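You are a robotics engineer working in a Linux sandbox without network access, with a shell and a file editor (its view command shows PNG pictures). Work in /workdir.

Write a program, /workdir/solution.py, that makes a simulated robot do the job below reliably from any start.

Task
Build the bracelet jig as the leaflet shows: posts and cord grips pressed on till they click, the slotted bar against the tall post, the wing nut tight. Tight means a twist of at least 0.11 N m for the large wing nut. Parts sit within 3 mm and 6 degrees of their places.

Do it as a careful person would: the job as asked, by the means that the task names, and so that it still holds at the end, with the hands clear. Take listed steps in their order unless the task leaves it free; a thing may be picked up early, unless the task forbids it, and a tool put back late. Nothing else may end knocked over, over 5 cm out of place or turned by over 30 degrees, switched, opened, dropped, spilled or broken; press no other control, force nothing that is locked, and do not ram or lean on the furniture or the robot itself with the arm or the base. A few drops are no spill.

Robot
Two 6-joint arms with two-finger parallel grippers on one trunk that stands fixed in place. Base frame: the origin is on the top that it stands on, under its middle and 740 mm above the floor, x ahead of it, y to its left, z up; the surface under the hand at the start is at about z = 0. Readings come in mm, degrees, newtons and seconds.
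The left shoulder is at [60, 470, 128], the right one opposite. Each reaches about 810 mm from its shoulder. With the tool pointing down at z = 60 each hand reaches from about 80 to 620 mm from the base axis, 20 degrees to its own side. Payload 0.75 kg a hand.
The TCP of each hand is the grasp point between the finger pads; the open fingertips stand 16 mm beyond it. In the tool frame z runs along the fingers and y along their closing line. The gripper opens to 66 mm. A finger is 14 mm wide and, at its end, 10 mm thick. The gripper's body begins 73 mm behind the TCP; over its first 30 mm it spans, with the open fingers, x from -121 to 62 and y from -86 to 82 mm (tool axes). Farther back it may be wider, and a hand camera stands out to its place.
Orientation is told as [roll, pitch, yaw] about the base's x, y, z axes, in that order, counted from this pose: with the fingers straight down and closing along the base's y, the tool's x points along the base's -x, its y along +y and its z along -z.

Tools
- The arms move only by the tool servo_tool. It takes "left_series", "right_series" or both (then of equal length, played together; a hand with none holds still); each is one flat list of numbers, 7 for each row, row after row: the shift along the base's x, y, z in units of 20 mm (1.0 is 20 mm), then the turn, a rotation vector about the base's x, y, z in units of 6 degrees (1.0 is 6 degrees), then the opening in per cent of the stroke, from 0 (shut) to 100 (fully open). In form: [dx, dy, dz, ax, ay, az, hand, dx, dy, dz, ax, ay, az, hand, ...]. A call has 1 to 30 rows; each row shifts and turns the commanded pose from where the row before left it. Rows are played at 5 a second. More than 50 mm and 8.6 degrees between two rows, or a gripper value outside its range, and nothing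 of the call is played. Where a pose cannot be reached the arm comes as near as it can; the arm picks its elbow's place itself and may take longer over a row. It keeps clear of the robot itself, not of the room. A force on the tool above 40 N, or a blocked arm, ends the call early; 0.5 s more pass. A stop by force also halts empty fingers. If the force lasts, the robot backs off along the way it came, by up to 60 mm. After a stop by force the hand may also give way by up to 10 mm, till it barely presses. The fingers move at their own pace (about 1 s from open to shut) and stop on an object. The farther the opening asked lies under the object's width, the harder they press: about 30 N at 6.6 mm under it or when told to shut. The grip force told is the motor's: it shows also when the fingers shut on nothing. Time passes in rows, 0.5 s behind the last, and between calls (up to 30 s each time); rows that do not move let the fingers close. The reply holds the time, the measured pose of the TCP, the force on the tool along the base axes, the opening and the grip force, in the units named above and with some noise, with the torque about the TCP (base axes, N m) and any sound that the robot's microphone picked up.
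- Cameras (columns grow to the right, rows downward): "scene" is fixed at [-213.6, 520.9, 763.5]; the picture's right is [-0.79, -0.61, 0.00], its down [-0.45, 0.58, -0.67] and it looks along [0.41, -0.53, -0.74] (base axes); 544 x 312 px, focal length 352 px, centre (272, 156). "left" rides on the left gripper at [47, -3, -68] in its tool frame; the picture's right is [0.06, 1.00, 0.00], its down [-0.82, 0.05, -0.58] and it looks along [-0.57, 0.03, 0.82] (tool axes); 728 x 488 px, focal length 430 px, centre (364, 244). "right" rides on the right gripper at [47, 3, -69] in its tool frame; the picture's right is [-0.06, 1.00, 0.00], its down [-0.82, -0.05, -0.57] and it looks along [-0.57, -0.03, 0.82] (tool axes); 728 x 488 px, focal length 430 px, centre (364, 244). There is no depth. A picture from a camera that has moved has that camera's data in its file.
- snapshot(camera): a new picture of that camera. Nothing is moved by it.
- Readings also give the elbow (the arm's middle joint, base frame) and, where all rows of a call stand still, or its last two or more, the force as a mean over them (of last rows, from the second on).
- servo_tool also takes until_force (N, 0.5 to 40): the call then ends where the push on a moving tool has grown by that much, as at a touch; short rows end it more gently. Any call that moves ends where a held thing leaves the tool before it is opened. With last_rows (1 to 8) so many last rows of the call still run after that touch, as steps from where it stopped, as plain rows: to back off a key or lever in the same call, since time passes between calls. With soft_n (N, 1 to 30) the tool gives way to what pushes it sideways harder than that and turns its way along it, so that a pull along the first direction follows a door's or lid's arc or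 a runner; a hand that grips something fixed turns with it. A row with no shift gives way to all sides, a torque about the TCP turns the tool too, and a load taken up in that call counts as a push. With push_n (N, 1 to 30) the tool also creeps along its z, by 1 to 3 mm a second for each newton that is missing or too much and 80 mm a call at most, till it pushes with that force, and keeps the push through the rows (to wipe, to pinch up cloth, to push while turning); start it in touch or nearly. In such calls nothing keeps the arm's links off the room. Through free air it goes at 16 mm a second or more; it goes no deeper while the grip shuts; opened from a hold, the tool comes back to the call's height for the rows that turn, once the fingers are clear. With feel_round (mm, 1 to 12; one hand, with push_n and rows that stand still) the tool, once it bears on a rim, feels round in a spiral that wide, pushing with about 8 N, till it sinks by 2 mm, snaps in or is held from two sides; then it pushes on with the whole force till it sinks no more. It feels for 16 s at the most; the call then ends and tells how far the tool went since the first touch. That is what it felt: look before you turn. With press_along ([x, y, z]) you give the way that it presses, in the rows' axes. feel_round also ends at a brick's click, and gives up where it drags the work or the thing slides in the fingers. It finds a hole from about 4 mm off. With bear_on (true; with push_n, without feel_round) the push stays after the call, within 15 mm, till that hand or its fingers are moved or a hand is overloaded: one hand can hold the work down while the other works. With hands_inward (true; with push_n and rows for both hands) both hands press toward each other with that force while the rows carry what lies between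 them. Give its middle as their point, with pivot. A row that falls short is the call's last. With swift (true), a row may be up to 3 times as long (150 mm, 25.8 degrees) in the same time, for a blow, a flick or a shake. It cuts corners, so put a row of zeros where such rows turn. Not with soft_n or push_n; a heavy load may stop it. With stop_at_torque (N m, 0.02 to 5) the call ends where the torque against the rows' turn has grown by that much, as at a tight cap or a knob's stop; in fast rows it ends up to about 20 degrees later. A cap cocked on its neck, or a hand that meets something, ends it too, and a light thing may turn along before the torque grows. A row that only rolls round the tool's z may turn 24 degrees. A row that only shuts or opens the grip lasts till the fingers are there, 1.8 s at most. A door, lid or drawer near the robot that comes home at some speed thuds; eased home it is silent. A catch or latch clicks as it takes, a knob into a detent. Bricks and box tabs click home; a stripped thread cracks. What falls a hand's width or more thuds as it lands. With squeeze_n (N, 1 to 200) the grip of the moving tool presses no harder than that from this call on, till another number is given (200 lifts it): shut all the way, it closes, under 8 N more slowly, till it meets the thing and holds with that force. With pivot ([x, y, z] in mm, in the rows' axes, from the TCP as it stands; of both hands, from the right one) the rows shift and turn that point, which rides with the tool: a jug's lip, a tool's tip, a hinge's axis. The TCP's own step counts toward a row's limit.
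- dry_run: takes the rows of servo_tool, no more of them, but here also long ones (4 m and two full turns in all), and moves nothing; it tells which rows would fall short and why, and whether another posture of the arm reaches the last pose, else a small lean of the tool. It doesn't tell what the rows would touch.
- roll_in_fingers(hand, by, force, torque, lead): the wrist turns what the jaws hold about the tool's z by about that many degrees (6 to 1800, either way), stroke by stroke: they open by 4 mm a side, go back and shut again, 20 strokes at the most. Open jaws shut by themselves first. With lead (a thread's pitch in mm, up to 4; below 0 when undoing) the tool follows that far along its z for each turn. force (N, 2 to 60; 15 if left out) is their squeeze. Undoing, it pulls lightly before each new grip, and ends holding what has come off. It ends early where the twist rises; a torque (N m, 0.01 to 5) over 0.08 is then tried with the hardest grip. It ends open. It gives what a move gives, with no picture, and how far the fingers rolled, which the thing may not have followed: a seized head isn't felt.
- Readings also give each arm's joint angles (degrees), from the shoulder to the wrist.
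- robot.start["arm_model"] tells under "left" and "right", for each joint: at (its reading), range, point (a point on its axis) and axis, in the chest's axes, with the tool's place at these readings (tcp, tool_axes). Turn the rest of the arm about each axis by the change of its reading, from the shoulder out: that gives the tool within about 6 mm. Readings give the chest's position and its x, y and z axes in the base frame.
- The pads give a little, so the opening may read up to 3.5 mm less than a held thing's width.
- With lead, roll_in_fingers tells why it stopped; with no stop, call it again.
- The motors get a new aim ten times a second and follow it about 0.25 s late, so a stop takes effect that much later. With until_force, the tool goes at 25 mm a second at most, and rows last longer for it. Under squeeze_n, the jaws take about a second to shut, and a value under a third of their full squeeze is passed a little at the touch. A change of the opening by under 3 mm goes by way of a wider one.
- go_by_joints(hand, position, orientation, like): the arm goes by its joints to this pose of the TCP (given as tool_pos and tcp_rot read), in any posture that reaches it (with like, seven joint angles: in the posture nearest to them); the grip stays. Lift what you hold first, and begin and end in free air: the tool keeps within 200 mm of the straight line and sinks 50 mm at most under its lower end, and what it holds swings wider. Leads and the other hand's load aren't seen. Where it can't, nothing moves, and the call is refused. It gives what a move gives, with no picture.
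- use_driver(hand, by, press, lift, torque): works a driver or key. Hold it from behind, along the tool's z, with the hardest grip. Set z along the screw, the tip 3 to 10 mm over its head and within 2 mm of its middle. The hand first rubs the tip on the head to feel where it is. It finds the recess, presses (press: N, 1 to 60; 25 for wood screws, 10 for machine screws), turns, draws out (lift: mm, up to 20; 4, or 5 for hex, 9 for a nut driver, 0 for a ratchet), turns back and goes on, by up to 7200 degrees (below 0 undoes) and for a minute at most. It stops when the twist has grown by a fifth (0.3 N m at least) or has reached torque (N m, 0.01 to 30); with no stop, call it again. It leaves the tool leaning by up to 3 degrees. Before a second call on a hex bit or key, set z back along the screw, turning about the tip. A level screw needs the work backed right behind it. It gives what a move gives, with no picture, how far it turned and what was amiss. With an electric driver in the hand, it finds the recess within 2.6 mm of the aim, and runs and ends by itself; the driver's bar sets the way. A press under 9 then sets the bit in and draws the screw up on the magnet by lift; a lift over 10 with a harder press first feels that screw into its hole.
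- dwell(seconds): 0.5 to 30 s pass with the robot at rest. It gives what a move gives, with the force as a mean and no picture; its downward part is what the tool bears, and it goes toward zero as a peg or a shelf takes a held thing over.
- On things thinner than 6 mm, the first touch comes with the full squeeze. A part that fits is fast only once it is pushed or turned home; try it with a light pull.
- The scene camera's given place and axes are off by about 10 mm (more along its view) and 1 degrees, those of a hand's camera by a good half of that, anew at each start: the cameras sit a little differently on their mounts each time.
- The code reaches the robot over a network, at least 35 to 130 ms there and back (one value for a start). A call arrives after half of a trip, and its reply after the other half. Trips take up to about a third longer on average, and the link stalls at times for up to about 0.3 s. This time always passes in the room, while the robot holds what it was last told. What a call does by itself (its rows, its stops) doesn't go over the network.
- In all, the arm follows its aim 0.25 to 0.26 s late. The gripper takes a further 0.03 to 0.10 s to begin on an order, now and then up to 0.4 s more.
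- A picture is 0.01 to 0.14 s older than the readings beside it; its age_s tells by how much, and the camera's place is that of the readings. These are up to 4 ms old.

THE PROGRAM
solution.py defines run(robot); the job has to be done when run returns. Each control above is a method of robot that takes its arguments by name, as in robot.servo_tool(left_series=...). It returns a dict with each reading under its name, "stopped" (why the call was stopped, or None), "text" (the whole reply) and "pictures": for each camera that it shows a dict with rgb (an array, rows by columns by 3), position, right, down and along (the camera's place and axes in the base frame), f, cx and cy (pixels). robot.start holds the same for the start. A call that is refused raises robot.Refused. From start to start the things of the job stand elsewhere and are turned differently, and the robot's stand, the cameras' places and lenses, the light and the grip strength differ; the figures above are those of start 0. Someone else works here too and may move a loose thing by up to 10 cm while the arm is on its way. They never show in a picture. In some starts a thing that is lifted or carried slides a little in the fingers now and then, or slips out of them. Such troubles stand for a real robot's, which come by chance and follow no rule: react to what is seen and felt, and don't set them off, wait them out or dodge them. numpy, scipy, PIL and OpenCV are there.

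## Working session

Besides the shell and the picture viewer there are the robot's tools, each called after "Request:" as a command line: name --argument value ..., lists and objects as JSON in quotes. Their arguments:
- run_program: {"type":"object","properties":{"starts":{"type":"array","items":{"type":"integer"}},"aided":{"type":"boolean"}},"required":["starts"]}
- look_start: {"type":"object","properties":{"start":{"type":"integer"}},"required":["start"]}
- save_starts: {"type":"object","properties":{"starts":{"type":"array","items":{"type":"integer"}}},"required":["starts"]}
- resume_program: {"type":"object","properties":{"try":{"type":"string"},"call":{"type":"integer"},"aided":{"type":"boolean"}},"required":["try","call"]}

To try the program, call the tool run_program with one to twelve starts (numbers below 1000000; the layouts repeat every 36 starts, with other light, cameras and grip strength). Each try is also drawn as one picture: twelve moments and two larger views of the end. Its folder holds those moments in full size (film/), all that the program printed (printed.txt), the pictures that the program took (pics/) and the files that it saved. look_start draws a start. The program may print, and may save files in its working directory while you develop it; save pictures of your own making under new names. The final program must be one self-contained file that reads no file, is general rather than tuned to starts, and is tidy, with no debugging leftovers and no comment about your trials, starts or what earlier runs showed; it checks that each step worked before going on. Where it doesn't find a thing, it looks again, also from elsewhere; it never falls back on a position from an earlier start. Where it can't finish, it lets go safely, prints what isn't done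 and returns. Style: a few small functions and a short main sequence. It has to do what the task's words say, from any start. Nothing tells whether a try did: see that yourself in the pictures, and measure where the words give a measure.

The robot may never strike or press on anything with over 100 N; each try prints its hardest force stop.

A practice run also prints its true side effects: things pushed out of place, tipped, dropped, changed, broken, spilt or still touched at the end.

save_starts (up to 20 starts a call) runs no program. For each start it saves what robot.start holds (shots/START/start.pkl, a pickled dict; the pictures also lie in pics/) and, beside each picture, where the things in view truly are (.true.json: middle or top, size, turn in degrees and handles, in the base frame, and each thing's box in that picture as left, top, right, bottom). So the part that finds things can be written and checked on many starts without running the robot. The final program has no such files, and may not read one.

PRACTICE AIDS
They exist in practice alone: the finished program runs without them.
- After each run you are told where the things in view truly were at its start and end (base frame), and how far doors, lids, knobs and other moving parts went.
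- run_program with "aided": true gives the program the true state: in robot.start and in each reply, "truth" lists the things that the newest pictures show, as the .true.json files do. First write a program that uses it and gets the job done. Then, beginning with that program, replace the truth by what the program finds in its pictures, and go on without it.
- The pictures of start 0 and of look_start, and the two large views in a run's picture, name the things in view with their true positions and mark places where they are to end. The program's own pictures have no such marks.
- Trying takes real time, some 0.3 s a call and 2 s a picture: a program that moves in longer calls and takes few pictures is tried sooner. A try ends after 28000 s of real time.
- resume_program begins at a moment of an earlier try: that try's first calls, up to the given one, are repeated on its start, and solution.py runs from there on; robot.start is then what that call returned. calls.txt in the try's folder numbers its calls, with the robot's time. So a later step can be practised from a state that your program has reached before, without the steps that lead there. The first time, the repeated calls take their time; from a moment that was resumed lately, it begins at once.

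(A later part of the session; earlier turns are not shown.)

```bash
cd /workdir/dev; cat src/g_world.py src/h_plan.py
```

```text
# Where things are

ARM_DOUBT = spread(*[2.8] * 6, 0.6, 0.6, 0.6, 0.6, 0.6, 0.6)
CAMERA_WOBBLE = spread(0.3, 0.3, 0.3, 0.15, 0.15, 0.15)
MODEL_DOUBT = spread(0.3, 0.3, 0.3, 0.4, 0.4, 0.4)
LEANING = 10, 15
ROLLING = {"wing nut": spread(0, 0, 0, 0, 0, 15)}
WIDE = 40, 25, 14, 7, 4
Sighting = collections.namedtuple("Sighting", "score shown view m sure")


def level_doubt(m, shift, turn, lift=0.0, tilt=0.0):
    """Covariance, in a pose's own axes, of shifts and turns along the table and of lifts and tilts out of it."""
    axes = np.kron(np.eye(2), m[:3, :3].T)
    return axes @ spread(shift, shift, lift, tilt, tilt, turn) @ axes.T


def levelled(m, lie):
    """The nearest pose that rests on the table in the given way."""
    m = m @ inv(lie)
    return flat(*m[:2, 3], 0, yaw_of(m)) @ lie


class Stay:
    """A part for as long as it lies still, with the sightings of it."""

    def __init__(self, m, doubt):
        self.first, self.m, self.stiff, self.sightings = m, m, inv(doubt), []


class World:
    """Where the parts are and how far the arms' readings are off, fitted together to all sightings."""

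    def __init__(self, arms):
        self.arms, self.shapes, self.seats = arms, dict(SHAPES), {"base": np.eye(4)}
        self.stays, self.now, self.done, self.clicked, self.tried = [], {}, [], set(), collections.Counter()
        self.handled, self.lost = set(), set()
        self.put("robot", np.eye(4))

    def place(self, name):
        return self.now[name].m

    def put(self, name, m, shift=60, leaning=False):
        """Takes a part to have come to rest at about this pose: flat on the table if it is nearly so."""
        level = min((levelled(m, lie) for lie in LIES.get(name, [np.eye(4)])), key=lambda f: np.abs(gap(f, m)).max())
        m, slack = (m, LEANING) if leaning or np.abs(gap(level, m)).max() > 4 else (level, (0.2, 0.2))
        self.stays = [stay for stay in self.stays if len(stay.sightings) > 1 or stay in self.now.values()]
        self.now[name] = Stay(m, level_doubt(m, shift, shift / 2, *slack) + ROLLING.get(name, 0))
        self.stays.append(self.now[name])
        self.adjust()

    def join(self, name, seat):
        """Takes a part to sit on the base, with which it is sighted from now on; with no seat, to have come off."""
        self.seats[name] = seat
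        if seat is None:
            del self.seats[name]
        parts = [(SHAPES[name], seat) for name, seat in self.seats.items()]
        solids = [(kind, apply(seat, points)) for shape, seat in parts for kind, points in shape.solids]
        self.shapes["base"] = Shape(*solids, hulls=[q @ inv(seat) for shape, seat in parts for q in shape.hulls])

    def rates(self, arm, joints, m, stay=None):
        """How a pose, as the camera sees it, changes with the unknowns."""
        frames = chain(arm.side, joints + arm.offsets)
        moves = np.c_[np.array([carried(f)[:, 3:] @ a for f, a in zip(frames, AXES)]).T, carried(frames[-1] @ arm.skew)]
        rates = np.zeros((6, 24 + 6 * len(self.stays)))
        rates[:, 12 * self.arms.index(arm):][:, :12] = -carried(inv(m)) @ moves
        if stay:
            rates[:, 24 + 6 * self.stays.index(stay):][:, :6] = np.eye(6)
        return rates

    def adjust(self):
        """One robust least-squares step, in which sightings from near an arm's present posture count most."""
        normal = block_diag(*[inv(ARM_DOUBT)] * 2, *[stay.stiff for stay in self.stays])
        pull = -normal @ np.concatenate([*[np.r_[arm.offsets, gap(np.eye(4), arm.skew)] for arm in self.arms],
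                                         *[gap(stay.first, stay.m) for stay in self.stays]])
        for stay in self.stays:
            for arm, joints, m, weight, fresh in stay.sightings:
                miss, rates = gap(inv(arm.camera(joints)) @ stay.m, m), self.rates(arm, joints, stay.m, stay)
                weight = weight / (1 + min(np.sum(np.square(joints - arm.joints)[:5]) / 200, 6))
                weight = weight / (1 + (not fresh) * miss @ weight @ miss / 15)
                normal, pull = normal + rates.T @ weight @ rates, pull + rates.T @ weight @ miss
        self.cover = inv(normal)
        step = (self.cover @ pull).reshape(-1, 6)
        for arm, offsets, skew in zip(self.arms, step[0:4:2], step[1:4:2]):
            arm.offsets, arm.skew = arm.offsets + offsets, nudge(arm.skew, skew)
        for stay, x in zip(self.stays, step[4:]):
            stay.m = nudge(stay.m, x)

    def doubt(self, view, m, stay=None):
        rates, wobble = self.rates(view.arm, view.joints, m, stay), carried(inv(m) @ view.camera())
        return rates @ self.cover @ rates.T + 4 * wobble @ CAMERA_WOBBLE @ wobble.T

    def learn(self, name, seen):
        wobble = carried(inv(seen.m))
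        weight = inv(inv(seen.sure + 1e-5 * np.eye(6)) + wobble @ CAMERA_WOBBLE @ wobble.T + MODEL_DOUBT)
        sightings = self.now[name].sightings
        sightings.append([seen.view.arm, seen.view.joints, seen.m, weight, True])
        self.adjust()
        sightings[-1][-1] = False
        self.adjust()

    def others(self, view, *names):
        """Whatever else may show in a view, as (shape, pose in the camera's frame)."""
        eye = inv(view.camera())
        bodies = [(self.shapes[other], eye @ self.place(other)) for other in self.now if other not in names]
        bodies = [(shape, m) for shape, m in bodies if view.inside(view.project(apply(m, shape.point[::5]))).any()]
        if view.held and view.held not in names:
            bodies.append((self.shapes[view.held], view.arm.hand_eye @ view.arm.grip))
        return bodies + [(view.fingers, view.arm.hand_eye)]

    def maps(self, name, view):
        """A view, where it shows a part's colour, and where other things are in the way."""
        others = self.others(view, name, "rest" if name == "washer" else None)
        return view, view.colour_of(self.shapes[name]), view.mask(others, 8 if name == "wing nut" else 2)

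    def sight(self, name, view, start, prior, doubt, reaches=(14, 7, 4)):
        """Fits a part to a view, from a pose near the one it has."""
        shape, eye, others = self.shapes[name], inv(view.camera()), self.others(view, name)
        m, support, sure = fit(view, shape, eye @ start, eye @ prior, doubt, others, reaches)
        colour, shown = agreement(view, shape, m, others)
        return Sighting(support * min(1, colour / 0.6), shown, view, m, sure)

    def track(self, name, view, m=None):
        """Sights a part about where it is taken to be, or about the given pose. None if it is out of view."""
        shape, stay = self.shapes[name], self.now.get(name)
        m = stay.m if m is None else m
        if np.abs(visible_edges(view, shape, inv(view.camera()) @ m, self.others(view, name))[2]).sum() < 130:
            return None
        slack = (3, 4) if name in self.handled and not stay else (0.3, 0.3)
        doubt = self.doubt(view, m, stay) + level_doubt(m, 2, 2, *slack) + ROLLING.get(name, 0)
        seen = self.sight(name, view, m, m, doubt)
        if seen.score < 0.85:
            rng, shift = np.random.default_rng(0), min(np.sqrt(np.trace(doubt[:3, :3])), 20)
            places = rng.normal(size=(600, 3)) * [shift, shift, 5] + [*m[:2, 3], 0]
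            starts = [search([self.maps(name, view)], shape, pose([*-m[:2, 3], 0]) @ m, places, 1)[0][1]]
            if name == "wing nut" and stay:
                scatter = rng.multivariate_normal(np.zeros(6), level_doubt(m, 3, 10) + ROLLING[name], 30)
                starts += [nudge(m, x) for x in scatter]
            tries = [self.sight(name, view, start, m, doubt) for start in starts]
            tries += [seen, self.sight(name, view, m, m, doubt, WIDE)]
            misses = [gap(inv(view.camera()) @ m, s.m) for s in tries]
            seen = tries[np.argmax([s.score - 0.002 * x @ inv(doubt) @ x for s, x in zip(tries, misses)])]
        return seen

    def sight_seated(self, name, base, starts, doubt):
        """How well a part shows on the base, in the picture of a sighting of that, and where in the base's frame."""
        view, shape, tries = base.view, SHAPES[name], []
        others = [(SHAPES[other], base.m @ seat) for other, seat in self.seats.items() if other != name]
        others += self.others(view, "base", name)
        for start in starts:
            m, support, _ = fit(view, shape, base.m @ start, base.m @ start, doubt, others, WIDE[1:])
            tries.append((support * min(1, agreement(view, shape, m, others)[0] / 0.6), inv(base.m) @ m))
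        return max(tries, key=lambda t: t[0])

    def candidates(self, name, views, lie):
        """The few likeliest (sighting, pose) of a part that rests in a given way, each from one view."""
        shape, hits, fitted = self.shapes[name], [], []
        points = apply(lie, shape.point)
        for maps in [self.maps(name, view) for view in views]:
            height = points[:, 2].mean()
            if name == "wing nut":
                hits += [(score, maps[0], m @ lie) for score, m in lone_specks(*maps, height)]
            elif len(places := seed_places(*maps, height, np.ptp(points, axis=0).max())):
                hits += [(score, maps[0], m) for score, m in search([maps], shape, lie, places, 2)]
        whole = 360 if name in ("base", "bar") or tilt_of(lie) > 1 else 180
        for score, view, m in sorted(hits, key=lambda hit: -hit[0])[:6]:
            doubt = self.doubt(view, m) + level_doubt(m, 6, 15, *(LEANING if name in self.handled else (0.3, 0.5)))
            starts = [spun(m @ inv(lie), yaw) @ lie for yaw in range(0, whole, 30 if name == "wing nut" else 180)]
            seen = max((self.sight(name, view, m, m, doubt) for m in starts), key=lambda seen: seen.score)
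            trace("  try", name, views.index(view), score, m[:2, 3], np.array(seen[:2]))  #dev
            if seen.score > 0.65 and seen.shown > 0.4:
                m = view.camera() @ seen.m
                fitted.append((seen, m if name in self.handled else levelled(m, lie)))
        return sorted(fitted, key=lambda f: -f[0].score * (0.7 + 0.3 * f[0].shown))[:3]

    def rating(self, name, views, seen, m):
        """How well the three best views bear out a pose; missing views count as undecided."""
        others = [self.track(name, view, m) for view in views if view is not seen.view
                  and agreement(view, self.shapes[name], inv(view.camera()) @ m, self.others(view, name))[1] > 0.6]
        scores = [seen.score * (0.8 + 0.2 * seen.shown)] + [other.score for other in others if other]
        trace("  rating", name, m[:3, 3], tilt_of(m), np.array(scores))  #dev
        return np.mean((sorted(scores)[::-1] + [0.72] * 2)[:3])

    def find(self, name, views):
        """Searches whole views for a part: as it should lie, and in other ways unless that gives a clear match."""
        self.now.pop(name, None)
        self.lost.discard(name)
        rated = []
        for k, lie in enumerate(LIES[name]):
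            if not any(rating > 0.8 for _, rating, _, _ in rated):
                for seen, m in self.candidates(name, views, lie):
                    rating = self.rating(name, views, seen, m)
                    rated.append((rating - 0.06 * (k > 0), rating, seen, m))
        self.rated = max([r[1] for r in rated], default=0)  #dev
        rated = [r for r in rated if r[1] > 0.735]
        if not rated:
            return False
        _, _, seen, m = max(rated, key=lambda r: r[0])
        self.put(name, m, leaning=name in self.handled)
        self.learn(name, seen)
        for view in sorted(views, key=lambda v: v.arm is not seen.view.arm):
            again = view is not seen.view and self.track(name, view)
            if again and again.score > 0.8:
                self.learn(name, again)
        if name in self.handled:
            self.put(name, self.place(name), 6)
        return True

    def find_leaflet(self, views):
        """Finds the leaflet's stand (or else the table's end) ahead of the robot, to keep the hands off it."""
        self.now.pop("leaflet", None)
        grid, rows = box(range(4, 728, 10), range(4, 488, 10), [0])[:, :2].astype(int), []
        for view in views:
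            hidden = view.mask(self.others(view), 6)[grid[:, 1], grid[:, 0]]
            uv = grid[(view.ground(grid, 0)[:, 0] > 290) & (hidden == 0)]
            eye = np.tile(view.camera()[:3, 3], (len(uv), 1))
            rows.append(np.c_[eye, view.ground(uv, 0), np.zeros(len(uv)), view.paper[uv[:, 1], uv[:, 0]]])
        eyes, grounds, paper = np.split(np.vstack(rows), [3, 6], axis=1)

        def misfit(place):
            eye, ground = (apply(inv(flat(*place[:2], 0, place[2])), points) for points in (eyes, grounds))
            before, behind = (p[:, 1] + 96 - 0.506 * p[:, 2] for p in (eye, ground))
            along = eye[:, 0] + (ground - eye)[:, 0] * before / (before - behind)
            return np.sum(((behind > 0) & (np.abs(along) < 210)) != paper[:, 0])

        x, y, yaw = differential_evolution(misfit, [(380, 650), (-300, 300), (-115, -65)], seed=0, polish=False).x
        trace("leaflet", x, y, yaw)  #dev
        self.put("leaflet", flat(x, y, 0, yaw))


# Planning

SEATS = {"tall post": flat(-95, 0, 29.8), "bar": flat(9, 0, 29.8), "washer": flat(42, 0, 40.6),
         "wing nut": flat(42, 0, 43.6), "short post": flat(95, 0, 40.6),
         "red grip": flat(-95, 0, 77.8), "green grip": flat(95, 0, 77.6)}
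SUPPORTS = {"short post": "bar", "green grip": "short post"}
HOLDS = {"base": [((0, 0, 20), 0, 42)], "bar": [((x, 0, 8.5), 0, 42) for x in (8, -12)],
         "washer": [((0, 0, 3.5), yaw, 22) for yaw in range(0, 180, 20)], "wing nut": [((0, 0, 10.5), 90, 33)]}
HOLDS |= {name: [((0, 0, z), 90, 18), ((0, 0, z), 0, 42)] for name, z in (("tall post", 37), ("short post", 26))}
HOLDS |= {name: [((0, 0, 10), 90, 24.4), ((0, 0, 10), 0, 49)] for name in ("red grip", "green grip")}
SPARE_HOLDS = {"base": [((x, 0, 20), 0, 42) for x in (-25, 25)], "wing nut": [((0, 0, 9), 0, 12)],
               "bar": [((x, 0, 7), 0, 42) for x in (-40, 36)] + [((86, y, 18.5), 90, 8.2) for y in (-9, 9)],
               "tall post": [((0, 0, z), 0, 42) for z in (10, 24, 48)],
               "short post": [((0, 0, z), 0, 42) for z in (10, 37)]}
RIGHTING_HOLDS = {"bar": [((x, 0, 4), 0, 42, lean) for x, lean in ((-65, -130), (-12, 180), (20, 180), (65, 130))],
                  "base": [((x, 12 * y, 8), 90, 18, lean * y) for x, y, lean in box((-95, 95), (-1, 1), (70, 80))]}
HUB = pose((0, 0, 11.2)) @ DOWN @ inv(pose((0.5, 0, 10)))
SWEEP = np.array([(92 * np.cos(a), 92 * np.sin(a), -108, 36) for a in np.radians(range(0, 360, 20))])
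HOVERING = BODY[-4:] - [0, 0, 60, 0]
MAST = np.vstack([rod(0, 0, (32, 110)), rod(-150, 0, (36, 570))])
KEPT_CLEAR = [planes_of(points) for points in (
    rod(0, 0, (60, 0), (60, 46)), rod(0, 0, (40, 40), (40, 110)), np.vstack([MAST, MAST - [0, 0, 160]]),
    *[rod(60, y, (r, 0), (r, top)) for y in (-470, 470) for r, top in ((125, 80), (80, 150))])]
RELAY = 3.5
Grasp = collections.namedtuple("Grasp", "tool width fitting")


def grasps_for(name):
    """The ways to hold a part: some from above for fitting it, others only for moving it or setting it upright."""
    pinch, most = (pose((1, 0, 10)), 0) if name == "wing nut" else (pose(PINCH), 20)
    leans = range(-20, 21, 10) if name in ("base", "bar", "washer") else range(-180, 180, 10)
    holds = [(*hold, lean) for hold in HOLDS[name] + SPARE_HOLDS.get(name, []) for lean in leans]
    return [Grasp(flat(*at, yaw) @ pose(turn=(0, lean, 0)) @ flat(0, 0, 0, flip) @ DOWN @ inv(pinch), width,
                  abs(lean) <= most and (at, yaw, width) in HOLDS[name])
            for at, yaw, width, lean in holds + RIGHTING_HOLDS.get(name, []) for flip in (0, 180)]


GRASPS = {name: grasps_for(name) for name in HOLDS}


def seats_for(world, name):
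    """The seat of a part in the base's frame, in each turn that is as good as the others."""
    under, step = SUPPORTS.get(name), {"bar": 360, "washer": 30, "wing nut": 30}.get(name, 180)
    seat = world.seats[under] @ inv(SEATS[under]) @ SEATS[name] if under in world.seats else SEATS[name]
    return np.array([seat @ flat(0, 0, 0, yaw) for yaw in range(0, 360, step)])


def room_from(hulls, tools, spheres):
    """For each tool pose, the least gap between convex hulls and spheres that ride with the tool."""
    centres = np.hstack(tools @ np.c_[spheres[:, :3], np.ones(len(spheres))].T).astype(np.float32)
    least = functools.reduce(np.minimum, ((q.astype(np.float32) @ centres).max(0) for q in hulls))
    return (least.reshape(len(tools), -1) - spheres[:, 3]).min(1)


def clearance(world, tools, spheres, *spared):
    """The same gap to the things on the table."""
    names = set(world.now) - set(spared)
    return room_from([q @ inv(world.place(name)) for name in names for q in world.shapes[name].hulls], tools, spheres)


def headroom(tools, spheres):
    """For each tool pose, how high the lowest of the spheres is over the table."""
    return (tools[:, 2, :3] @ spheres[:, :3].T + tools[:, 2, 3:] - spheres[:, 3]).min(1)


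def outline_spheres(shape):
    points = shape.point
    points = points[np.unique(points // 9 @ [1, 100, 10000], return_index=True)[1]]
    return np.c_[points, np.full(len(points), 2)]


def grasp_spheres(grasp):
    return np.vstack([finger_spheres(grasp.width + 6), hand_spheres(min(grasp.width + 16, 66)), HOVERING])


def crowding(room):
    return np.where(room < -3, np.inf, np.maximum(2 - room / 10, 0) ** 2 - 3 * np.minimum(room, 0))


def grasp_costs(world, arm, name, places, fitting=False, spared=()):
    """How hard it is to hold a part at each of many places (rows) with each of its grasps (columns)."""
    costs = np.full((len(places), len(GRASPS[name])), np.inf)
    for k, grasp in enumerate(GRASPS[name]):
        tools, spheres = places @ grasp.tool, grasp_spheres(grasp)
        lean = 180 - tilt_of(tools)
        i = np.flatnonzero((lean < 60) & (headroom(tools, BODY) > 2))
        if len(i) and (grasp.fitting or not fitting):
            cost = strain(arm.side, tools[i], arm.offsets) + strain(arm.side, drawn_back(tools[i], 50), arm.offsets)
            if fitting and name == "wing nut":
                cost += strain(arm.side, tools[i], arm.offsets - np.eye(6)[5] * 95)
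            i, cost = i[np.isfinite(cost)], cost[np.isfinite(cost)]
            if len(i):
                cost += crowding(clearance(world, tools[i], spheres, name, *spared, *["base"] * fitting))
                cost += 0.5 * np.maximum(6 - room_from(KEPT_CLEAR, tools[i], spheres), 0)
                cost += (lean[i] / np.where(fitting | (tools[i, 2] @ [*PINCH, 1] < 8), 15, 25)) ** 2
                costs[i, k] = cost + grasp.width / 60 + 4 * (grasp.width < 15) + 0.4 * world.tried[name, arm.side, k]
    return costs


def hold_costs(world, name, places, fitting=False, spared=()):
    """The same for the grasps of both arms, the left one's first."""
    return np.hstack([grasp_costs(world, arm, name, places, fitting, spared) for arm in world.arms])


def hold_of(world, name, column):
    """The arm and the grasp's number that a column of such costs stands for."""
    side, k = divmod(column, len(GRASPS[name]))
    return world.arms[side], k


def cheapest(costs):
    return np.unravel_index(costs.argmin(), costs.shape)


def free_spots(world, name, lie, turn):
    """Poses on the table at which a part would stand clear of everything, and the cost of how tight they are."""
    grid = box(range(110, 311, 25), range(-210, 211, 30), range(0, 360, turn))
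    spots = np.array([flat(x, y, 0, yaw) @ lie for x, y, yaw in grid])
    outline = outline_spheres(world.shapes[name])
    spots = spots[(spots[:, 0, :3] @ outline[:, :3].T + spots[:, 0, 3:]).max(1) < 345]
    room = clearance(world, spots, outline, name)
    return spots[room > 14], (np.maximum(50 - room[room > 14], 0) / 25) ** 2


def stopovers(world, name, onward):
    """Poses in which a part can be let go on the table, those it then rests in, and the costs from there by hold.

    A part that has fallen over can be let go while it is still tipped: it then rights itself.
    """
    lying, options = tilt_of(world.place(name)) > 20, []
    for lie in LIES[name] if lying else [np.eye(4)]:
        spots, tight = free_spots(world, name, lie, 30)
        there = hold_costs(world, name, spots)
        options.append((spots, spots, there, there + tight[:, None]))
        for way in (1, -1) if lying and tilt_of(lie) < 1 else ():
            releases = spots @ tipped(name, (0, 75 * way, 0) if name == "bar" else (25 * way, 0, 0))
            options.append((releases, spots, hold_costs(world, name, releases) + 1, there + tight[:, None]))
    releases, spots, put, take = (np.concatenate(a) for a in zip(*options))
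    for _ in range(3):
        costs = put + RELAY + (take + onward).min(1, keepdims=True)
        onward = np.minimum(onward, costs.min(0))
    return releases, spots, costs


def picking_costs(world, bases, name):
    """With the jig at each of many places (rows), how hard it is to get a part into each hold when its turn comes."""
    earlier = list(SEATS)[:list(SEATS).index(name)]
    jig = SHAPES["base"].hulls + [q @ inv(SEATS[each]) for each in earlier for q in SHAPES[each].hulls]
    alone = hold_costs(world, name, world.place(name)[None], spared=["base", *earlier])[0]
    costs = np.full((len(bases), len(alone)), 25.0)
    for hold in np.argsort(alone)[:24]:
        grasp = GRASPS[name][hold_of(world, name, hold)[1]]
        room = room_from(jig, inv(bases) @ world.place(name) @ grasp.tool, grasp_spheres(grasp))
        costs[:, hold] = np.minimum(alone[hold] + crowding(room), 25)
    return np.minimum(costs, costs.min(1, keepdims=True) + RELAY + 2)


def workplace_costs(world, bases, names):
    """For each place of the base, how hard it is to fetch the named parts and fit them on it there."""
    total = np.zeros(len(bases))
    for name in names:
        costs = 0 if name in world.seats else picking_costs(world, bases, name)[:, None]
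        if name != "washer":
            seats = bases[:, None] @ seats_for(world, name)[::3 if name == "wing nut" else 1]
            costs = costs + hold_costs(world, name, seats.reshape(-1, 4, 4), True).reshape(*seats.shape[:2], -1)
        total += np.min(costs, (1, 2)) if np.ndim(costs) else 0
    if "wing nut" in names:
        room = clearance(world, bases @ SEATS["wing nut"] @ HUB, SWEEP, "base")
        total += np.where(room < 5, np.inf, np.maximum(3.5 - room / 10, 0) ** 2)
    return total


def swing(arm, start, goal):
    """Poses along which the joints turn evenly."""
    a, b = joints_for(arm.side, start), joints_for(arm.side, goal)
    knots = [chain(arm.side, a + (b - a) * t)[-1] for t in np.linspace(0, 1, int(np.abs(b - a).max() / 5) + 2)]
    return [start] + through(knots, 30)


def tracks(arm, goal):
    """Ways across to a pose: higher and higher, straight or bent away from the robot's mast."""
    start = arm.tool()
    for k, height in enumerate(np.arange(min(start[2, 3], goal[2, 3]), 300, 20)):
        straight = swing(arm, *(lifted(m, max(height - m[2, 3], 0)) for m in (start, goal)))
        for bend in 0, 60, 120:
            bulge = bend * np.sin(np.linspace(0, np.pi, len(straight)))
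            track = np.array([outward(m, way) for m, way in zip(straight, bulge)])
            if k == bend == 0 or np.isfinite(strain(arm.side, track[1:], arm.offsets)).all():
                yield track


def room_along(world, arm, tools):
    """For each tool pose, how much room the hand and what it holds have, up to 18 mm."""
    spheres = hand_spheres(max(arm.width, arm.opening))
    if arm.held:
        outline = outline_spheres(world.shapes[arm.held])
        spheres = np.vstack([spheres, np.c_[apply(arm.grip, outline[:, :3]), outline[:, 3]]])
    return np.minimum(np.minimum(clearance(world, tools, spheres), headroom(tools, spheres)), 18)


def lowered(world, arm, track):
    """The same way, as low as there is room for it, so that what slips from the fingers does not fall far."""
    free, depths = np.ones(len(track), bool), np.zeros(len(track))
    for depth in range(10, 150, 10):
        tools = lifted(track, -depth)
        free &= (room_along(world, arm, tools) > 15) & np.isfinite(strain(arm.side, tools, arm.offsets))
        free &= room_from(KEPT_CLEAR, tools, hand_spheres(arm.width)) > 6
        depths[free] = depth
    return [lifted(m, -depth) for m, depth in zip(track, minimum_filter1d(depths, 3))]


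def travel(world, arm, goal):
    """Goes up, over and down to a pose, no higher than it takes to clear everything."""
    most, best = -np.inf, None
    for track in tracks(arm, goal):
        room = room_along(world, arm, track[1:]).min()
        if room > most + 0.5:
            most, best = room, track
        if room == 18:
            break
    trace("travel", arm.side, goal[:3, 3], most)  #dev
    if most < 3:
        raise Trouble(f"the {arm.side} arm has no free way")
    arm.play(through([arm.tool(), *(lowered(world, arm, best) if arm.held else best), goal], 30))


def park(world, arm):
    home = flat(260, 470 * SIDES[arm.side], 240) @ DOWN
    if np.linalg.norm(gap(arm.tool(), home)[:3]) > 70:
        travel(world, arm, home)


def take_turn(world, arm):
    """Gets the other arm out of this one's way."""
    park(world, world.arms[1 - world.arms.index(arm)])
```

```bash
cd /workdir/dev; cat src/i_steps.py src/j_fit.py
```

```text
# Finding and moving parts

LOOKOUTS = (200, 65, 0, 20), (200, 340, 0, 20), (115, 300, -50, 10), (145, 205, 140, 10), (145, 35, 140, 10)
LOOSE = "bar", "base", "rest", "red grip", "green grip", "tall post", "short post", "washer", "wing nut"


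def look_around(world, arm, shift):
    """Views of one arm's half of the table, from lookouts moved by shift."""
    side, shots = SIDES[arm.side], []
    take_turn(world, arm)
    for x, y, yaw, pitch in np.add(LOOKOUTS, shift):
        travel(world, arm, flat(x, y * side, 240, yaw * side) @ pose(turn=(0, pitch, 0)) @ DOWN)
        shots.append(arm.snapshot())
    first = arm.table_colour is None
    if first:
        arm.table_colour = np.median([bluest(picture) for _, picture in shots], axis=0)
    views = [View(arm, joints, picture) for joints, picture in shots]
    if first:
        any(arm.find_fingers(view) for view in views)
    return views


def still_there(world, name, views):
    """Whether the views bear out where a part is taken to be."""
    if name not in world.now or name in world.lost:
        return False
    sightings = [seen for view in views if (seen := world.track(name, view)) and seen.shown > 0.6]
    good = [seen for seen in sightings if seen.score > 0.8]
    if len(good) * 2 <= len(sightings):
        return False
    world.put(name, world.place(name), 15)
    for seen in good:
        world.learn(name, seen)
    return True


def survey(world, missing):
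    """Looks over the table, anew from other lookouts if need be, till these parts are found."""
    views = []
    for shift in (0, 0, 0, 0), (45, -30, 25, -5), (-10, 45, -20, 0):
        views += [view for arm in world.arms for view in look_around(world, arm, shift)]
        unsure = [name for name in missing if not still_there(world, name, views)]
        for name in unsure:
            world.now.pop(name, None)
        for name in unsure:
            if name == "wing nut" and "leaflet" not in world.now:
                world.find_leaflet(views)
            world.find(name, views)
            trace("found", name, name in world.now and np.r_[world.place(name)[:3, 3], yaw_of(world.place(name)), tilt_of(world.place(name))], world.rated)  #dev
        missing = [name for name in missing if name not in world.now and name != "rest"]
        if not missing:
            return
    raise Trouble("not found: " + ", ".join(missing))


def check_hold(world, arm, view):
    """Finds out how the held part sits in the fingers by now."""
    m, about_pinch = arm.hand_eye @ arm.grip, carried(inv(arm.grip) @ pose(PINCH))
    doubt = about_pinch @ spread(2, 0.5, 2, 1, 4, 1.5) @ about_pinch.T
    tries = [fit(view, world.shapes[arm.held], m, m, scale * doubt, world.others(view, arm.held), reaches)
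             for scale, reaches in ((1, WIDE[3:]), (1, WIDE[1:]), (9, (60, *WIDE)))]
    seen, support, _ = tries[np.argmax([support - 0.06 * k for k, (_, support, _) in enumerate(tries)])]
    trace("held", arm.held, np.array([t[1] for t in tries]), gap(m, seen))  #dev
    if arm.width < arm.held_width - 4 or support < 0.45:
        raise Trouble(f"the {arm.held} slipped")
    arm.grip = inv(arm.hand_eye) @ seen


def check_side(world, name, seen):
    """The bar and the short post look much the same upside down: makes sure which way up one is."""
    turned = world.place(name) @ pose((0, 0, {"bar": 11.3, "short post": 47}[name]), (180, 0, 0))
    other = world.track(name, seen.view, turned)
    trace("side", name, seen.score, other and other.score)  #dev
    if other and other.score > max(seen.score + 0.06, 0.85):
        world.put(name, turned, 15)
        raise Trouble(f"the {name} is the other way up")


def look(world, arm, name):
    """Takes a picture, checks what the hand holds in it, and sights a part. None if that is out of view."""
    view = View(arm, *arm.snapshot())
    keep(world, arm, name)  #dev
    if arm.held:
        check_hold(world, arm, view)
    seen, least = name and world.track(name, view), 0.5 if name == "wing nut" else 0.6
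    for good, leaning in (0.7, False), (least, name != "base"):
        if seen and seen.score < good:
            world.put(name, world.place(name), 30, leaning)
            seen = max(seen, world.track(name, view), key=lambda seen: seen.score)
    trace("look", name, seen and (np.array(seen[:2]), gap(inv(view.camera()) @ world.place(name), seen.m)))  #dev
    shot(world, view, name, seen)  #dev
    if seen:
        if seen.score < least:
            world.lost.add(name)
            raise Trouble(f"the {name} is not where it was")
        miss = gap(inv(view.camera()) @ world.place(name), seen.m)
        if np.linalg.norm(miss[:3]) > 8 or np.linalg.norm(miss[3:]) > 6:
            world.put(name, world.place(name), 30)
        world.learn(name, seen)
        if name in ("bar", "short post"):
            check_side(world, name, seen)
    return seen


def off_table(tool):
    """The pose, levelled and raised if the fingers would reach under the table, and how low they were."""
    pinch = apply(tool, PINCH)
    if apply(tool, box((-7, 8.8), (-25, 25), [16]))[:, 2].min() < 0:
        tool = pose(pinch, np.degrees(np.cross(tool[:3, 1], unit(tool[:3, 1] * [1, 1, 0])))) @ pose(-pinch) @ tool
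    tips = apply(tool, [(-7, 0, 16), (8.8, 0, 16)])
    way = pinch - np.average(tips, 0, np.exp(tips[:, 2].min() - tips[:, 2]))
    return pose(way / way[2] * max(-tips[:, 2].min(), 0)) @ tool, tips[:, 2].min()


def pick(world, name, hold):
    """Takes a part and lifts it a little. Gives the arm that holds it."""
    arm, k = hold_of(world, name, hold)
    grasp = GRASPS[name][k]
    trace("option", name, arm.side, k, grasp.width, tilt_of(grasp.tool), tilt_of(world.place(name) @ grasp.tool))  #dev
    world.tried[name, arm.side, k] += 1
    world.handled.add(name)
    take_turn(world, arm)
    arm.opening = min(grasp.width + 16, 66)
    travel(world, arm, drawn_back(world.place(name) @ grasp.tool, 65))
    for way, sideways, slack in (25, 2, 5), (0, 1, 1.3):
        if not look(world, arm, name) or np.isinf(grasp_costs(world, arm, name, world.place(name)[None])[0, k]):
            raise Trouble(f"the {name} cannot be taken as planned")
        goal, lowest = off_table(world.place(name) @ grasp.tool)
        arm.settle(lifted(drawn_back(goal, way), 4 * (lowest < 0)), sideways=sideways, height=slack)
    if lowest < 0:
        arm.land()
    arm.set_fingers(0)
    trace("grip", arm.width, gap(goal, arm.tool()))  #dev
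    if not -4 < arm.width - grasp.width < 1.5:
        world.lost.add(name)
        raise Trouble(f"the fingers did not close on the {name} as they should")
    arm.held, arm.held_width, arm.origin, arm.clicks = name, arm.width, world.now.pop(name).m, 0
    arm.grip = inv(arm.tool()) @ arm.origin
    arm.grip[1, 3] = inv(grasp.tool)[1, 3]
    pinched = apply(inv(arm.grip), PINCH)
    arm.slide(lifted(arm.tool(), 25))
    look(world, arm, None)
    if np.linalg.norm(apply(arm.grip, pinched) - PINCH) > 7:
        raise Trouble(f"the {name} slid in the fingers")
    return arm


def let_go(arm, opening=None):
    arm.held = None
    arm.set_fingers(opening or arm.width + 15)
    arm.slide((lifted if tilt_of(arm.tool()) > 140 else drawn_back)(arm.tool(), 45))


def set_down(arm, place):
    """Lowers the held part till the table bears it, and lets go."""
    over = lifted(off_table(place @ inv(arm.grip))[0], 6)
    arm.slide(over, pace=6)
    arm.settle(over, sideways=1.5)
    arm.land()
    let_go(arm)


def shift(world, name, hold, release, place):
    """Moves a part to another place on the table."""
    trace("shift", name, hold, place[:3, 3], yaw_of(place), tilt_of(place))  #dev
    arm = pick(world, name, hold)
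    travel(world, arm, lifted(release @ inv(arm.grip), 25))
    look(world, arm, None)
    set_down(arm, release)
    world.put(name, place, 15)
    look(world, arm, name)
    checkpoint(world)  #dev


def fetch(world, name, seats):
    """Picks a part up for one of its seats; where that takes the other hand or another hold, it is set down first."""
    for _ in range(5):
        here = hold_costs(world, name, world.place(name)[None])
        final = hold_costs(world, name, world.place("base") @ seats, True)
        trace("fetch", name, (here + final).min())  #dev
        if (here + final).min() > RELAY + 2:
            releases, spots, costs = stopovers(world, name, final.min(0))
            trace("via", (here + costs).min())  #dev
            if (here + costs).min() < (here + final).min():
                spot, hold = cheapest(here + costs)
                shift(world, name, hold, releases[spot], spots[spot])
                continue
        if np.isinf(here + final).all():
            break
        seat, hold = cheapest(here + final)
        return pick(world, name, hold), seats[seat]
    raise Trouble(f"no way to bring the {name} to its seat")


def right_base(world):
    """Sets the base on its feet if it has fallen over."""
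    for _ in range(4):
        if tilt_of(world.place("base")) < 20:
            return
        onward = np.array([0 if grasp.fitting else np.inf for grasp in GRASPS["base"] * 2])
        releases, spots, costs = stopovers(world, "base", onward)
        costs += hold_costs(world, "base", world.place("base")[None])
        if np.isinf(costs.min()):
            break
        spot, hold = cheapest(costs)
        shift(world, "base", hold, releases[spot], spots[spot])
    raise Trouble("no way to set the base on its feet")


def place_base(world, names):
    """Moves the base to where the named parts can be fitted on it, unless it stands about as well already.

    With the bar lying loose on it, it has to stand much worse for that.
    """
    here = world.place("base")[None]
    cost = workplace_costs(world, here, names)[0]
    spots, tight = free_spots(world, "base", np.eye(4), 15)
    bother = 20 if "bar" in world.seats and "wing nut" in names else RELAY
    costs = hold_costs(world, "base", here) + hold_costs(world, "base", spots) + tight[:, None] + bother
    spots, costs = spots[costs.min(1) < cost], costs[costs.min(1) < cost]
    if len(spots):
        costs += workplace_costs(world, spots, names)[:, None]
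        trace("workplace", cost, costs.min(), len(spots))  #dev
        if costs.min() < cost:
            spot, hold = cheapest(costs)
            shift(world, "base", hold, spots[spot], spots[spot])


# Fitting parts

def line_up(world, arm, seat, height, drop=0):
    """Brings the held part to a height over a seat in the base's frame, allowing for the arc of a dip by drop."""
    for looks in range(5):
        look(world, arm, "base")
        goal = world.place("base") @ seat @ inv(arm.grip)
        lever = levers(arm.side, arm.joints, arm.grip)[1]
        hover = pose(lever / lever[2] * drop) @ lifted(goal, height)
        miss = gap(hover @ arm.grip, arm.tool() @ arm.grip)
        trace("miss", miss)  #dev
        if np.hypot(*miss[:2]) < 0.7 + 0.1 * looks and -2.5 < miss[2] < 3.5 and np.abs(miss[3:]).max() < 2:
            break
        arm.settle(hover, arm.grip)
        arm.bear(0)
    return goal


def carry_over(world, arm, seat, height):
    over = lifted(world.place("base") @ seat @ inv(arm.grip), height)
    if arm.held == "bar":
        over = min((over @ flat(0, y) for y in (-50, 50)),
                   key=lambda m: strain(arm.side, m) - min(clearance(world, m[None], hand_spheres(42)), 40) / 20)
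    travel(world, arm, over)


def enter(world, name, entry, depth=2):
    """Fetches a part and lowers it till it has sunk below the tops of its pegs, which stand entry over the seat."""
    arm, seat = fetch(world, name, seats_for(world, name))
    carry_over(world, arm, seat, entry + 24)
    for x, y in (0, 0), (0, 0), (1.4, 0), (-1.4, 0), (0, 1.4), (0, -1.4), (0, 0):
        goal = line_up(world, arm, flat(x, y) @ seat, entry, 5)
        for _ in range(2):
            arm.dip(((arm.tool() - goal) @ arm.grip)[2, 3] - entry + 5)
            height = ((arm.tool() - goal) @ arm.grip)[2, 3]
            trace("enter", name, ((arm.tool() - goal) @ arm.grip)[:3, 3])  #dev
            if height < entry - depth:
                arm.held = None
                world.join(name, seat)
                return arm, height
        arm.dip(-8)
        world.put("base", world.place("base"), 3)
    raise Trouble(f"the {name} did not go onto its seat")


def check_seat(world, arm, name):
    """Looks whether a part is on its seat and notes where it is. Gives its shift and turn from its place."""
    seat = seats_for(world, name)[0]
    starts, doubt = [world.seats.get(name, seat) if name == "bar" else seat], spread(2, 1.5, 1.5, 1.5, 1.5, 3)
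    if name == "wing nut":
        starts = [world.seats.get(name, lifted(seat, 4)) @ flat(0, 0, 0, yaw) for yaw in range(0, 180, 20)]
        doubt = spread(0.3, 0.3, 2, 0.5, 0.5, 12)
    world.put("base", world.place("base"), 5)
    base = look(world, arm, "base")
    score, seen = world.sight_seated(name, base, starts, doubt) if base else (0, seat)
    miss = gap(seat, seen)
    trace("SEATED", name, score, miss)  #dev
    if score < 0.65 or np.hypot(miss[0] * (name != "bar"), miss[1]) > 4 or miss[2] < -3.5:
        raise Trouble(f"the {name} is not on its seat")
    if name == "bar":
        seat = starts[0]
    elif name == "short post":
        seat = seat @ flat(*miss[:2], 0, miss[5])
    elif name == "wing nut":
        seat = seat @ flat(0, 0, max(miss[2], 0), yaw_of(seen))
    world.join(name, seat)
    return miss


def approach(world, name):
    """Brings the best placed hand over a part's seat. Gives the arm, and its pose for holding the part there."""
    seats = seats_for(world, name)
    costs = hold_costs(world, name, world.place("base") @ seats, True)
    seat, column = cheapest(costs)
    arm, k = hold_of(world, name, column)
    hold = seats[seat] @ GRASPS[name][k].tool
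    if np.isinf(costs.min()):
        raise Trouble(f"the {name} on the jig is out of reach")
    take_turn(world, arm)
    arm.opening = min(GRASPS[name][k].width + 16, 66)
    travel(world, arm, lifted(world.place("base") @ hold, 45))
    return arm, hold


def take_hold(world, arm, hold):
    """Shuts the fingers on a part of the jig."""
    for height in 20, 0:
        arm.settle(lifted(world.place("base") @ hold, height), sideways=1, height=1.5)
        if height:
            look(world, arm, "base")
    arm.clicks = 0
    arm.set_fingers(0)


def press(world, arm, name):
    """Presses harder and harder till the part clicks, and lets go of it."""
    for push in 14, 22, 30:
        arm.bear(push)
        trace("press", name, push, arm.clicks)  #dev
        if arm.clicks:
            world.clicked.add(name)
            break
    arm.bear(0)
    let_go(arm)


def press_on(world, name):
    """Presses a post onto its dowels, or a cord grip onto its post; with no click, takes it anew and presses again."""
    if name not in world.seats:
        arm, height = enter(world, name, 12 if "post" in name else 10)
        arm.slide(lifted(arm.tool(), -height), pace=3)
        press(world, arm, name)
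        check_seat(world, arm, name)
    for _ in range(3):
        if name in world.clicked:
            return
        arm, hold = approach(world, name)
        take_hold(world, arm, lifted(hold, max(check_seat(world, arm, name)[2], 0)))
        press(world, arm, name)
        miss = check_seat(world, arm, name)
    if name not in world.clicked and miss[2] > 0.6:
        raise Trouble(f"the {name} does not click home")


def bar_gap(world, arm):
    """Looks how far the bar stands off the tall post, by trying one gap after the other on the whole jig's outline."""
    view, place, scores = View(arm, *arm.snapshot()), world.place("base"), {}
    keep(world, arm, "base")  #dev
    doubt = world.doubt(view, place) + level_doubt(place, 5, 3, 0.3, 0.3)
    for space in 0, 1, 2, 3, 5, 7, 9, 12, 15:
        world.join("bar", SEATS["bar"] @ flat(space, 0))
        scores[space] = max(world.sight("base", view, place @ flat(x, 0), place, doubt, WIDE[k:]).score
                            for x, k in ((0, 1), (0, 3), (-space, 3)))
    space = max(scores, key=scores.get)
    trace("GAP", space, np.array(list(scores.values())))  #dev
    world.join("bar", SEATS["bar"] @ flat(space, 0))
    check_seat(world, arm, "bar")
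    return space


def push_bar(world):
    """Till a look shows the bar against the tall post, takes hold of it and slides it there."""
    for allowed in 1, 1, 2, 2:
        if (space := bar_gap(world, approach(world, "short post")[0])) <= allowed:
            return
        arm, hold = approach(world, "bar")
        take_hold(world, arm, lifted(hold, 1))
        arm.slide(pose(-(space + 4) * world.place("base")[:3, 0]) @ arm.tool(), pace=2)
        let_go(arm)
    raise Trouble("the bar does not stay against the tall post")


def lay_bar(world, name):
    """Lays the bar over the two pins, a little off the tall post, and slides it up against that."""
    if name not in world.seats:
        arm, seat = fetch(world, name, seats_for(world, name) @ flat(5, 0))
        carry_over(world, arm, seat, 48)
        arm.slide(lifted(line_up(world, arm, seat, 28), 4), pace=3)
        look(world, arm, None)
        for height in 4, -1:
            arm.slide(world.place("base") @ seat @ pose((-8, 0, height)) @ inv(arm.grip), pace=2)
        world.join(name, SEATS[name])
        let_go(arm)
    push_bar(world)


def lay_washer(world, name):
    if name not in world.seats:
        arm, _ = enter(world, name, 13, 3)
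        let_go(arm)
        check_seat(world, arm, name)


def free_nut(arm):
    """Opens the fingers, wide only once their tips are off the washer."""
    if arm.opening == 0:
        arm.bear(0)
        arm.set_fingers(arm.width + 6)
        arm.dip(-3)
    arm.set_fingers(48)


def grip_hub(world, arm):
    """Opens, turns the wrist back, and takes the nut anew by its hub. Gives how high the nut stands over its seat."""
    for _ in range(4):
        free_nut(arm)
        arm.roll(-50 - arm.joints[5])
        height = check_seat(world, arm, "wing nut")[2]
        hub = world.place("base") @ world.seats["wing nut"]
        goal = min((hub @ flat(0, 0, 0, flip) @ HUB for flip in (0, 180)), key=lambda m: abs(arm.joints_at(m)[5] + 65))
        arm.roll(arm.joints_at(goal)[5] - arm.joints[5])
        far = (arm.tool() - goal)[2, 3] > 15
        arm.settle(lifted(goal, 5 * far), pose((0, 0, 10)), sideways=1, height=1.6)
        if not far:
            arm.set_fingers(0)
            trace("hub", arm.width, gap(goal, arm.tool()))  #dev
            if 8 < arm.width < 16:
                arm.bear(10)
                if (goal - arm.tool())[2, 3] < 3.5:
                    return height
    raise Trouble("the fingers miss the nut's hub")


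def stroke(arm):
    """Turns the nut as far as the wrist goes. True if it has met resistance."""
    return not arm.roll(150 - arm.joints[5], stop_at_torque=0.08)


def tighten(arm):
    """Turns on in small steps till the twist is high, or no longer grows much, and gives it as a mean over three."""
    arm.bear(16)
    twists, means = [0, 0], [0]
    while len(means) < 20 and means[-1] < 0.27 and sum(mean > 0.2 for mean in means) < 5:
        arm.roll(3.5)
        twists.append(arm.twist())
        means.append(np.mean(twists[-3:]))
    trace("twists", np.array(twists), max(means))  #dev
    return max(means)


def run_down(world, arm):
    """Turns the nut down till it is about to clamp the bar."""
    for _ in range(24):
        height = grip_hub(world, arm)
        stroke(arm)
        if height < 2.6:
            free_nut(arm)
            return let_go(arm, 48)
    raise Trouble("the wing nut does not go down")


def screw_on(world, name):
    """Starts the nut by its wings, then runs it down and tightens it by its hub, pushing so the jig stays put."""
    if name in world.seats:
        arm, _ = approach(world, name)
    else:
        arm, height = enter(world, name, 10, 2.2)
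        world.join(name, lifted(SEATS[name], height))
        arm.dip(max(height - 4, 1))
        arm.bear(8)
        arm.roll(min(90, 160 - arm.joints[5]), stop_at_torque=0.1)
    run_down(world, arm)
    push_bar(world)
    (arm, _), down = approach(world, name), False
    for _ in range(16):
        height = grip_hub(world, arm)
        if not down:
            down = stroke(arm)
        elif (twist := tighten(arm)) > 0.21 and height < 2.5:
            free_nut(arm)
            return let_go(arm, 48)
        else:
            down = twist > 0.13
    raise Trouble("the wing nut does not get tight")


# The job

STEPS = {"tall post": press_on, "bar": lay_bar, "washer": lay_washer, "wing nut": screw_on,
         "short post": press_on, "red grip": press_on, "green grip": press_on}


def free_hands(world):
    """After a mishap: puts back what a hand still holds and draws the hands up."""
    for arm in world.arms:
        if arm.held and arm.width > 1.5:
            try:
                arm.slide(lifted(arm.tool(), 15))
                travel(world, arm, lifted(arm.origin @ inv(arm.grip), 30))
                name = arm.held
                set_down(arm, arm.origin)
                world.put(name, arm.origin, 15)
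            except Trouble as trouble:
                print(trouble)
        if arm.tool()[2, 3] < 150 or arm.held:
            arm.bear(0)
            try:
                let_go(arm, 48 if arm.width < 16 else None)
            except Trouble:
                arm.slide(lifted(outward(arm.tool(), 40), 20))
        arm.set_fingers(66)


def take_stock(world):
    """Finds the loose parts. One that was last in a hand is looked for on its seat first."""
    doubtful = [name for name in STEPS if name in world.handled and name not in [*world.now, *world.done]]
    for name in set(doubtful) - {"bar"}:
        world.join(name, None)
    survey(world, [name for name in LOOSE if name not in world.done + doubtful])
    for name in doubtful:
        try:
            check_seat(world, approach(world, name)[0], name)
        except Trouble:
            world.join(name, None)
            survey(world, [name])


def build(world):
    """Takes up the job from where it stands."""
    free_hands(world)
    take_stock(world)
    checkpoint(world)  #dev
    right_base(world)
    place_base(world, [name for name in STEPS if name not in world.done])
    for name, step in STEPS.items():
        if name not in world.done:
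            step(world, name)
            world.done.append(name)
            checkpoint(world)  #dev


def withdraw(world):
    free_hands(world)
    for arm in world.arms:
        park(world, arm)


def attempt(task, world, times):
    """Tries a task till it ends without trouble."""
    for _ in range(times):
        try:
            return task(world)
        except Exception as trouble:
            trace("TROUBLE", trouble if isinstance(trouble, Trouble) else __import__("traceback").format_exc())  #dev
            print(trouble)


def run(robot):
    robot = SPY[0] = Spy(robot)  #dev
    world = World([Arm(robot, side) for side in SIDES])
    attempt(build, world, 16)
    attempt(withdraw, world, 3)
    left = [name for name in STEPS if name not in world.done]
    print("Not done: " + ", ".join(left) if left else "The jig is built.")
```

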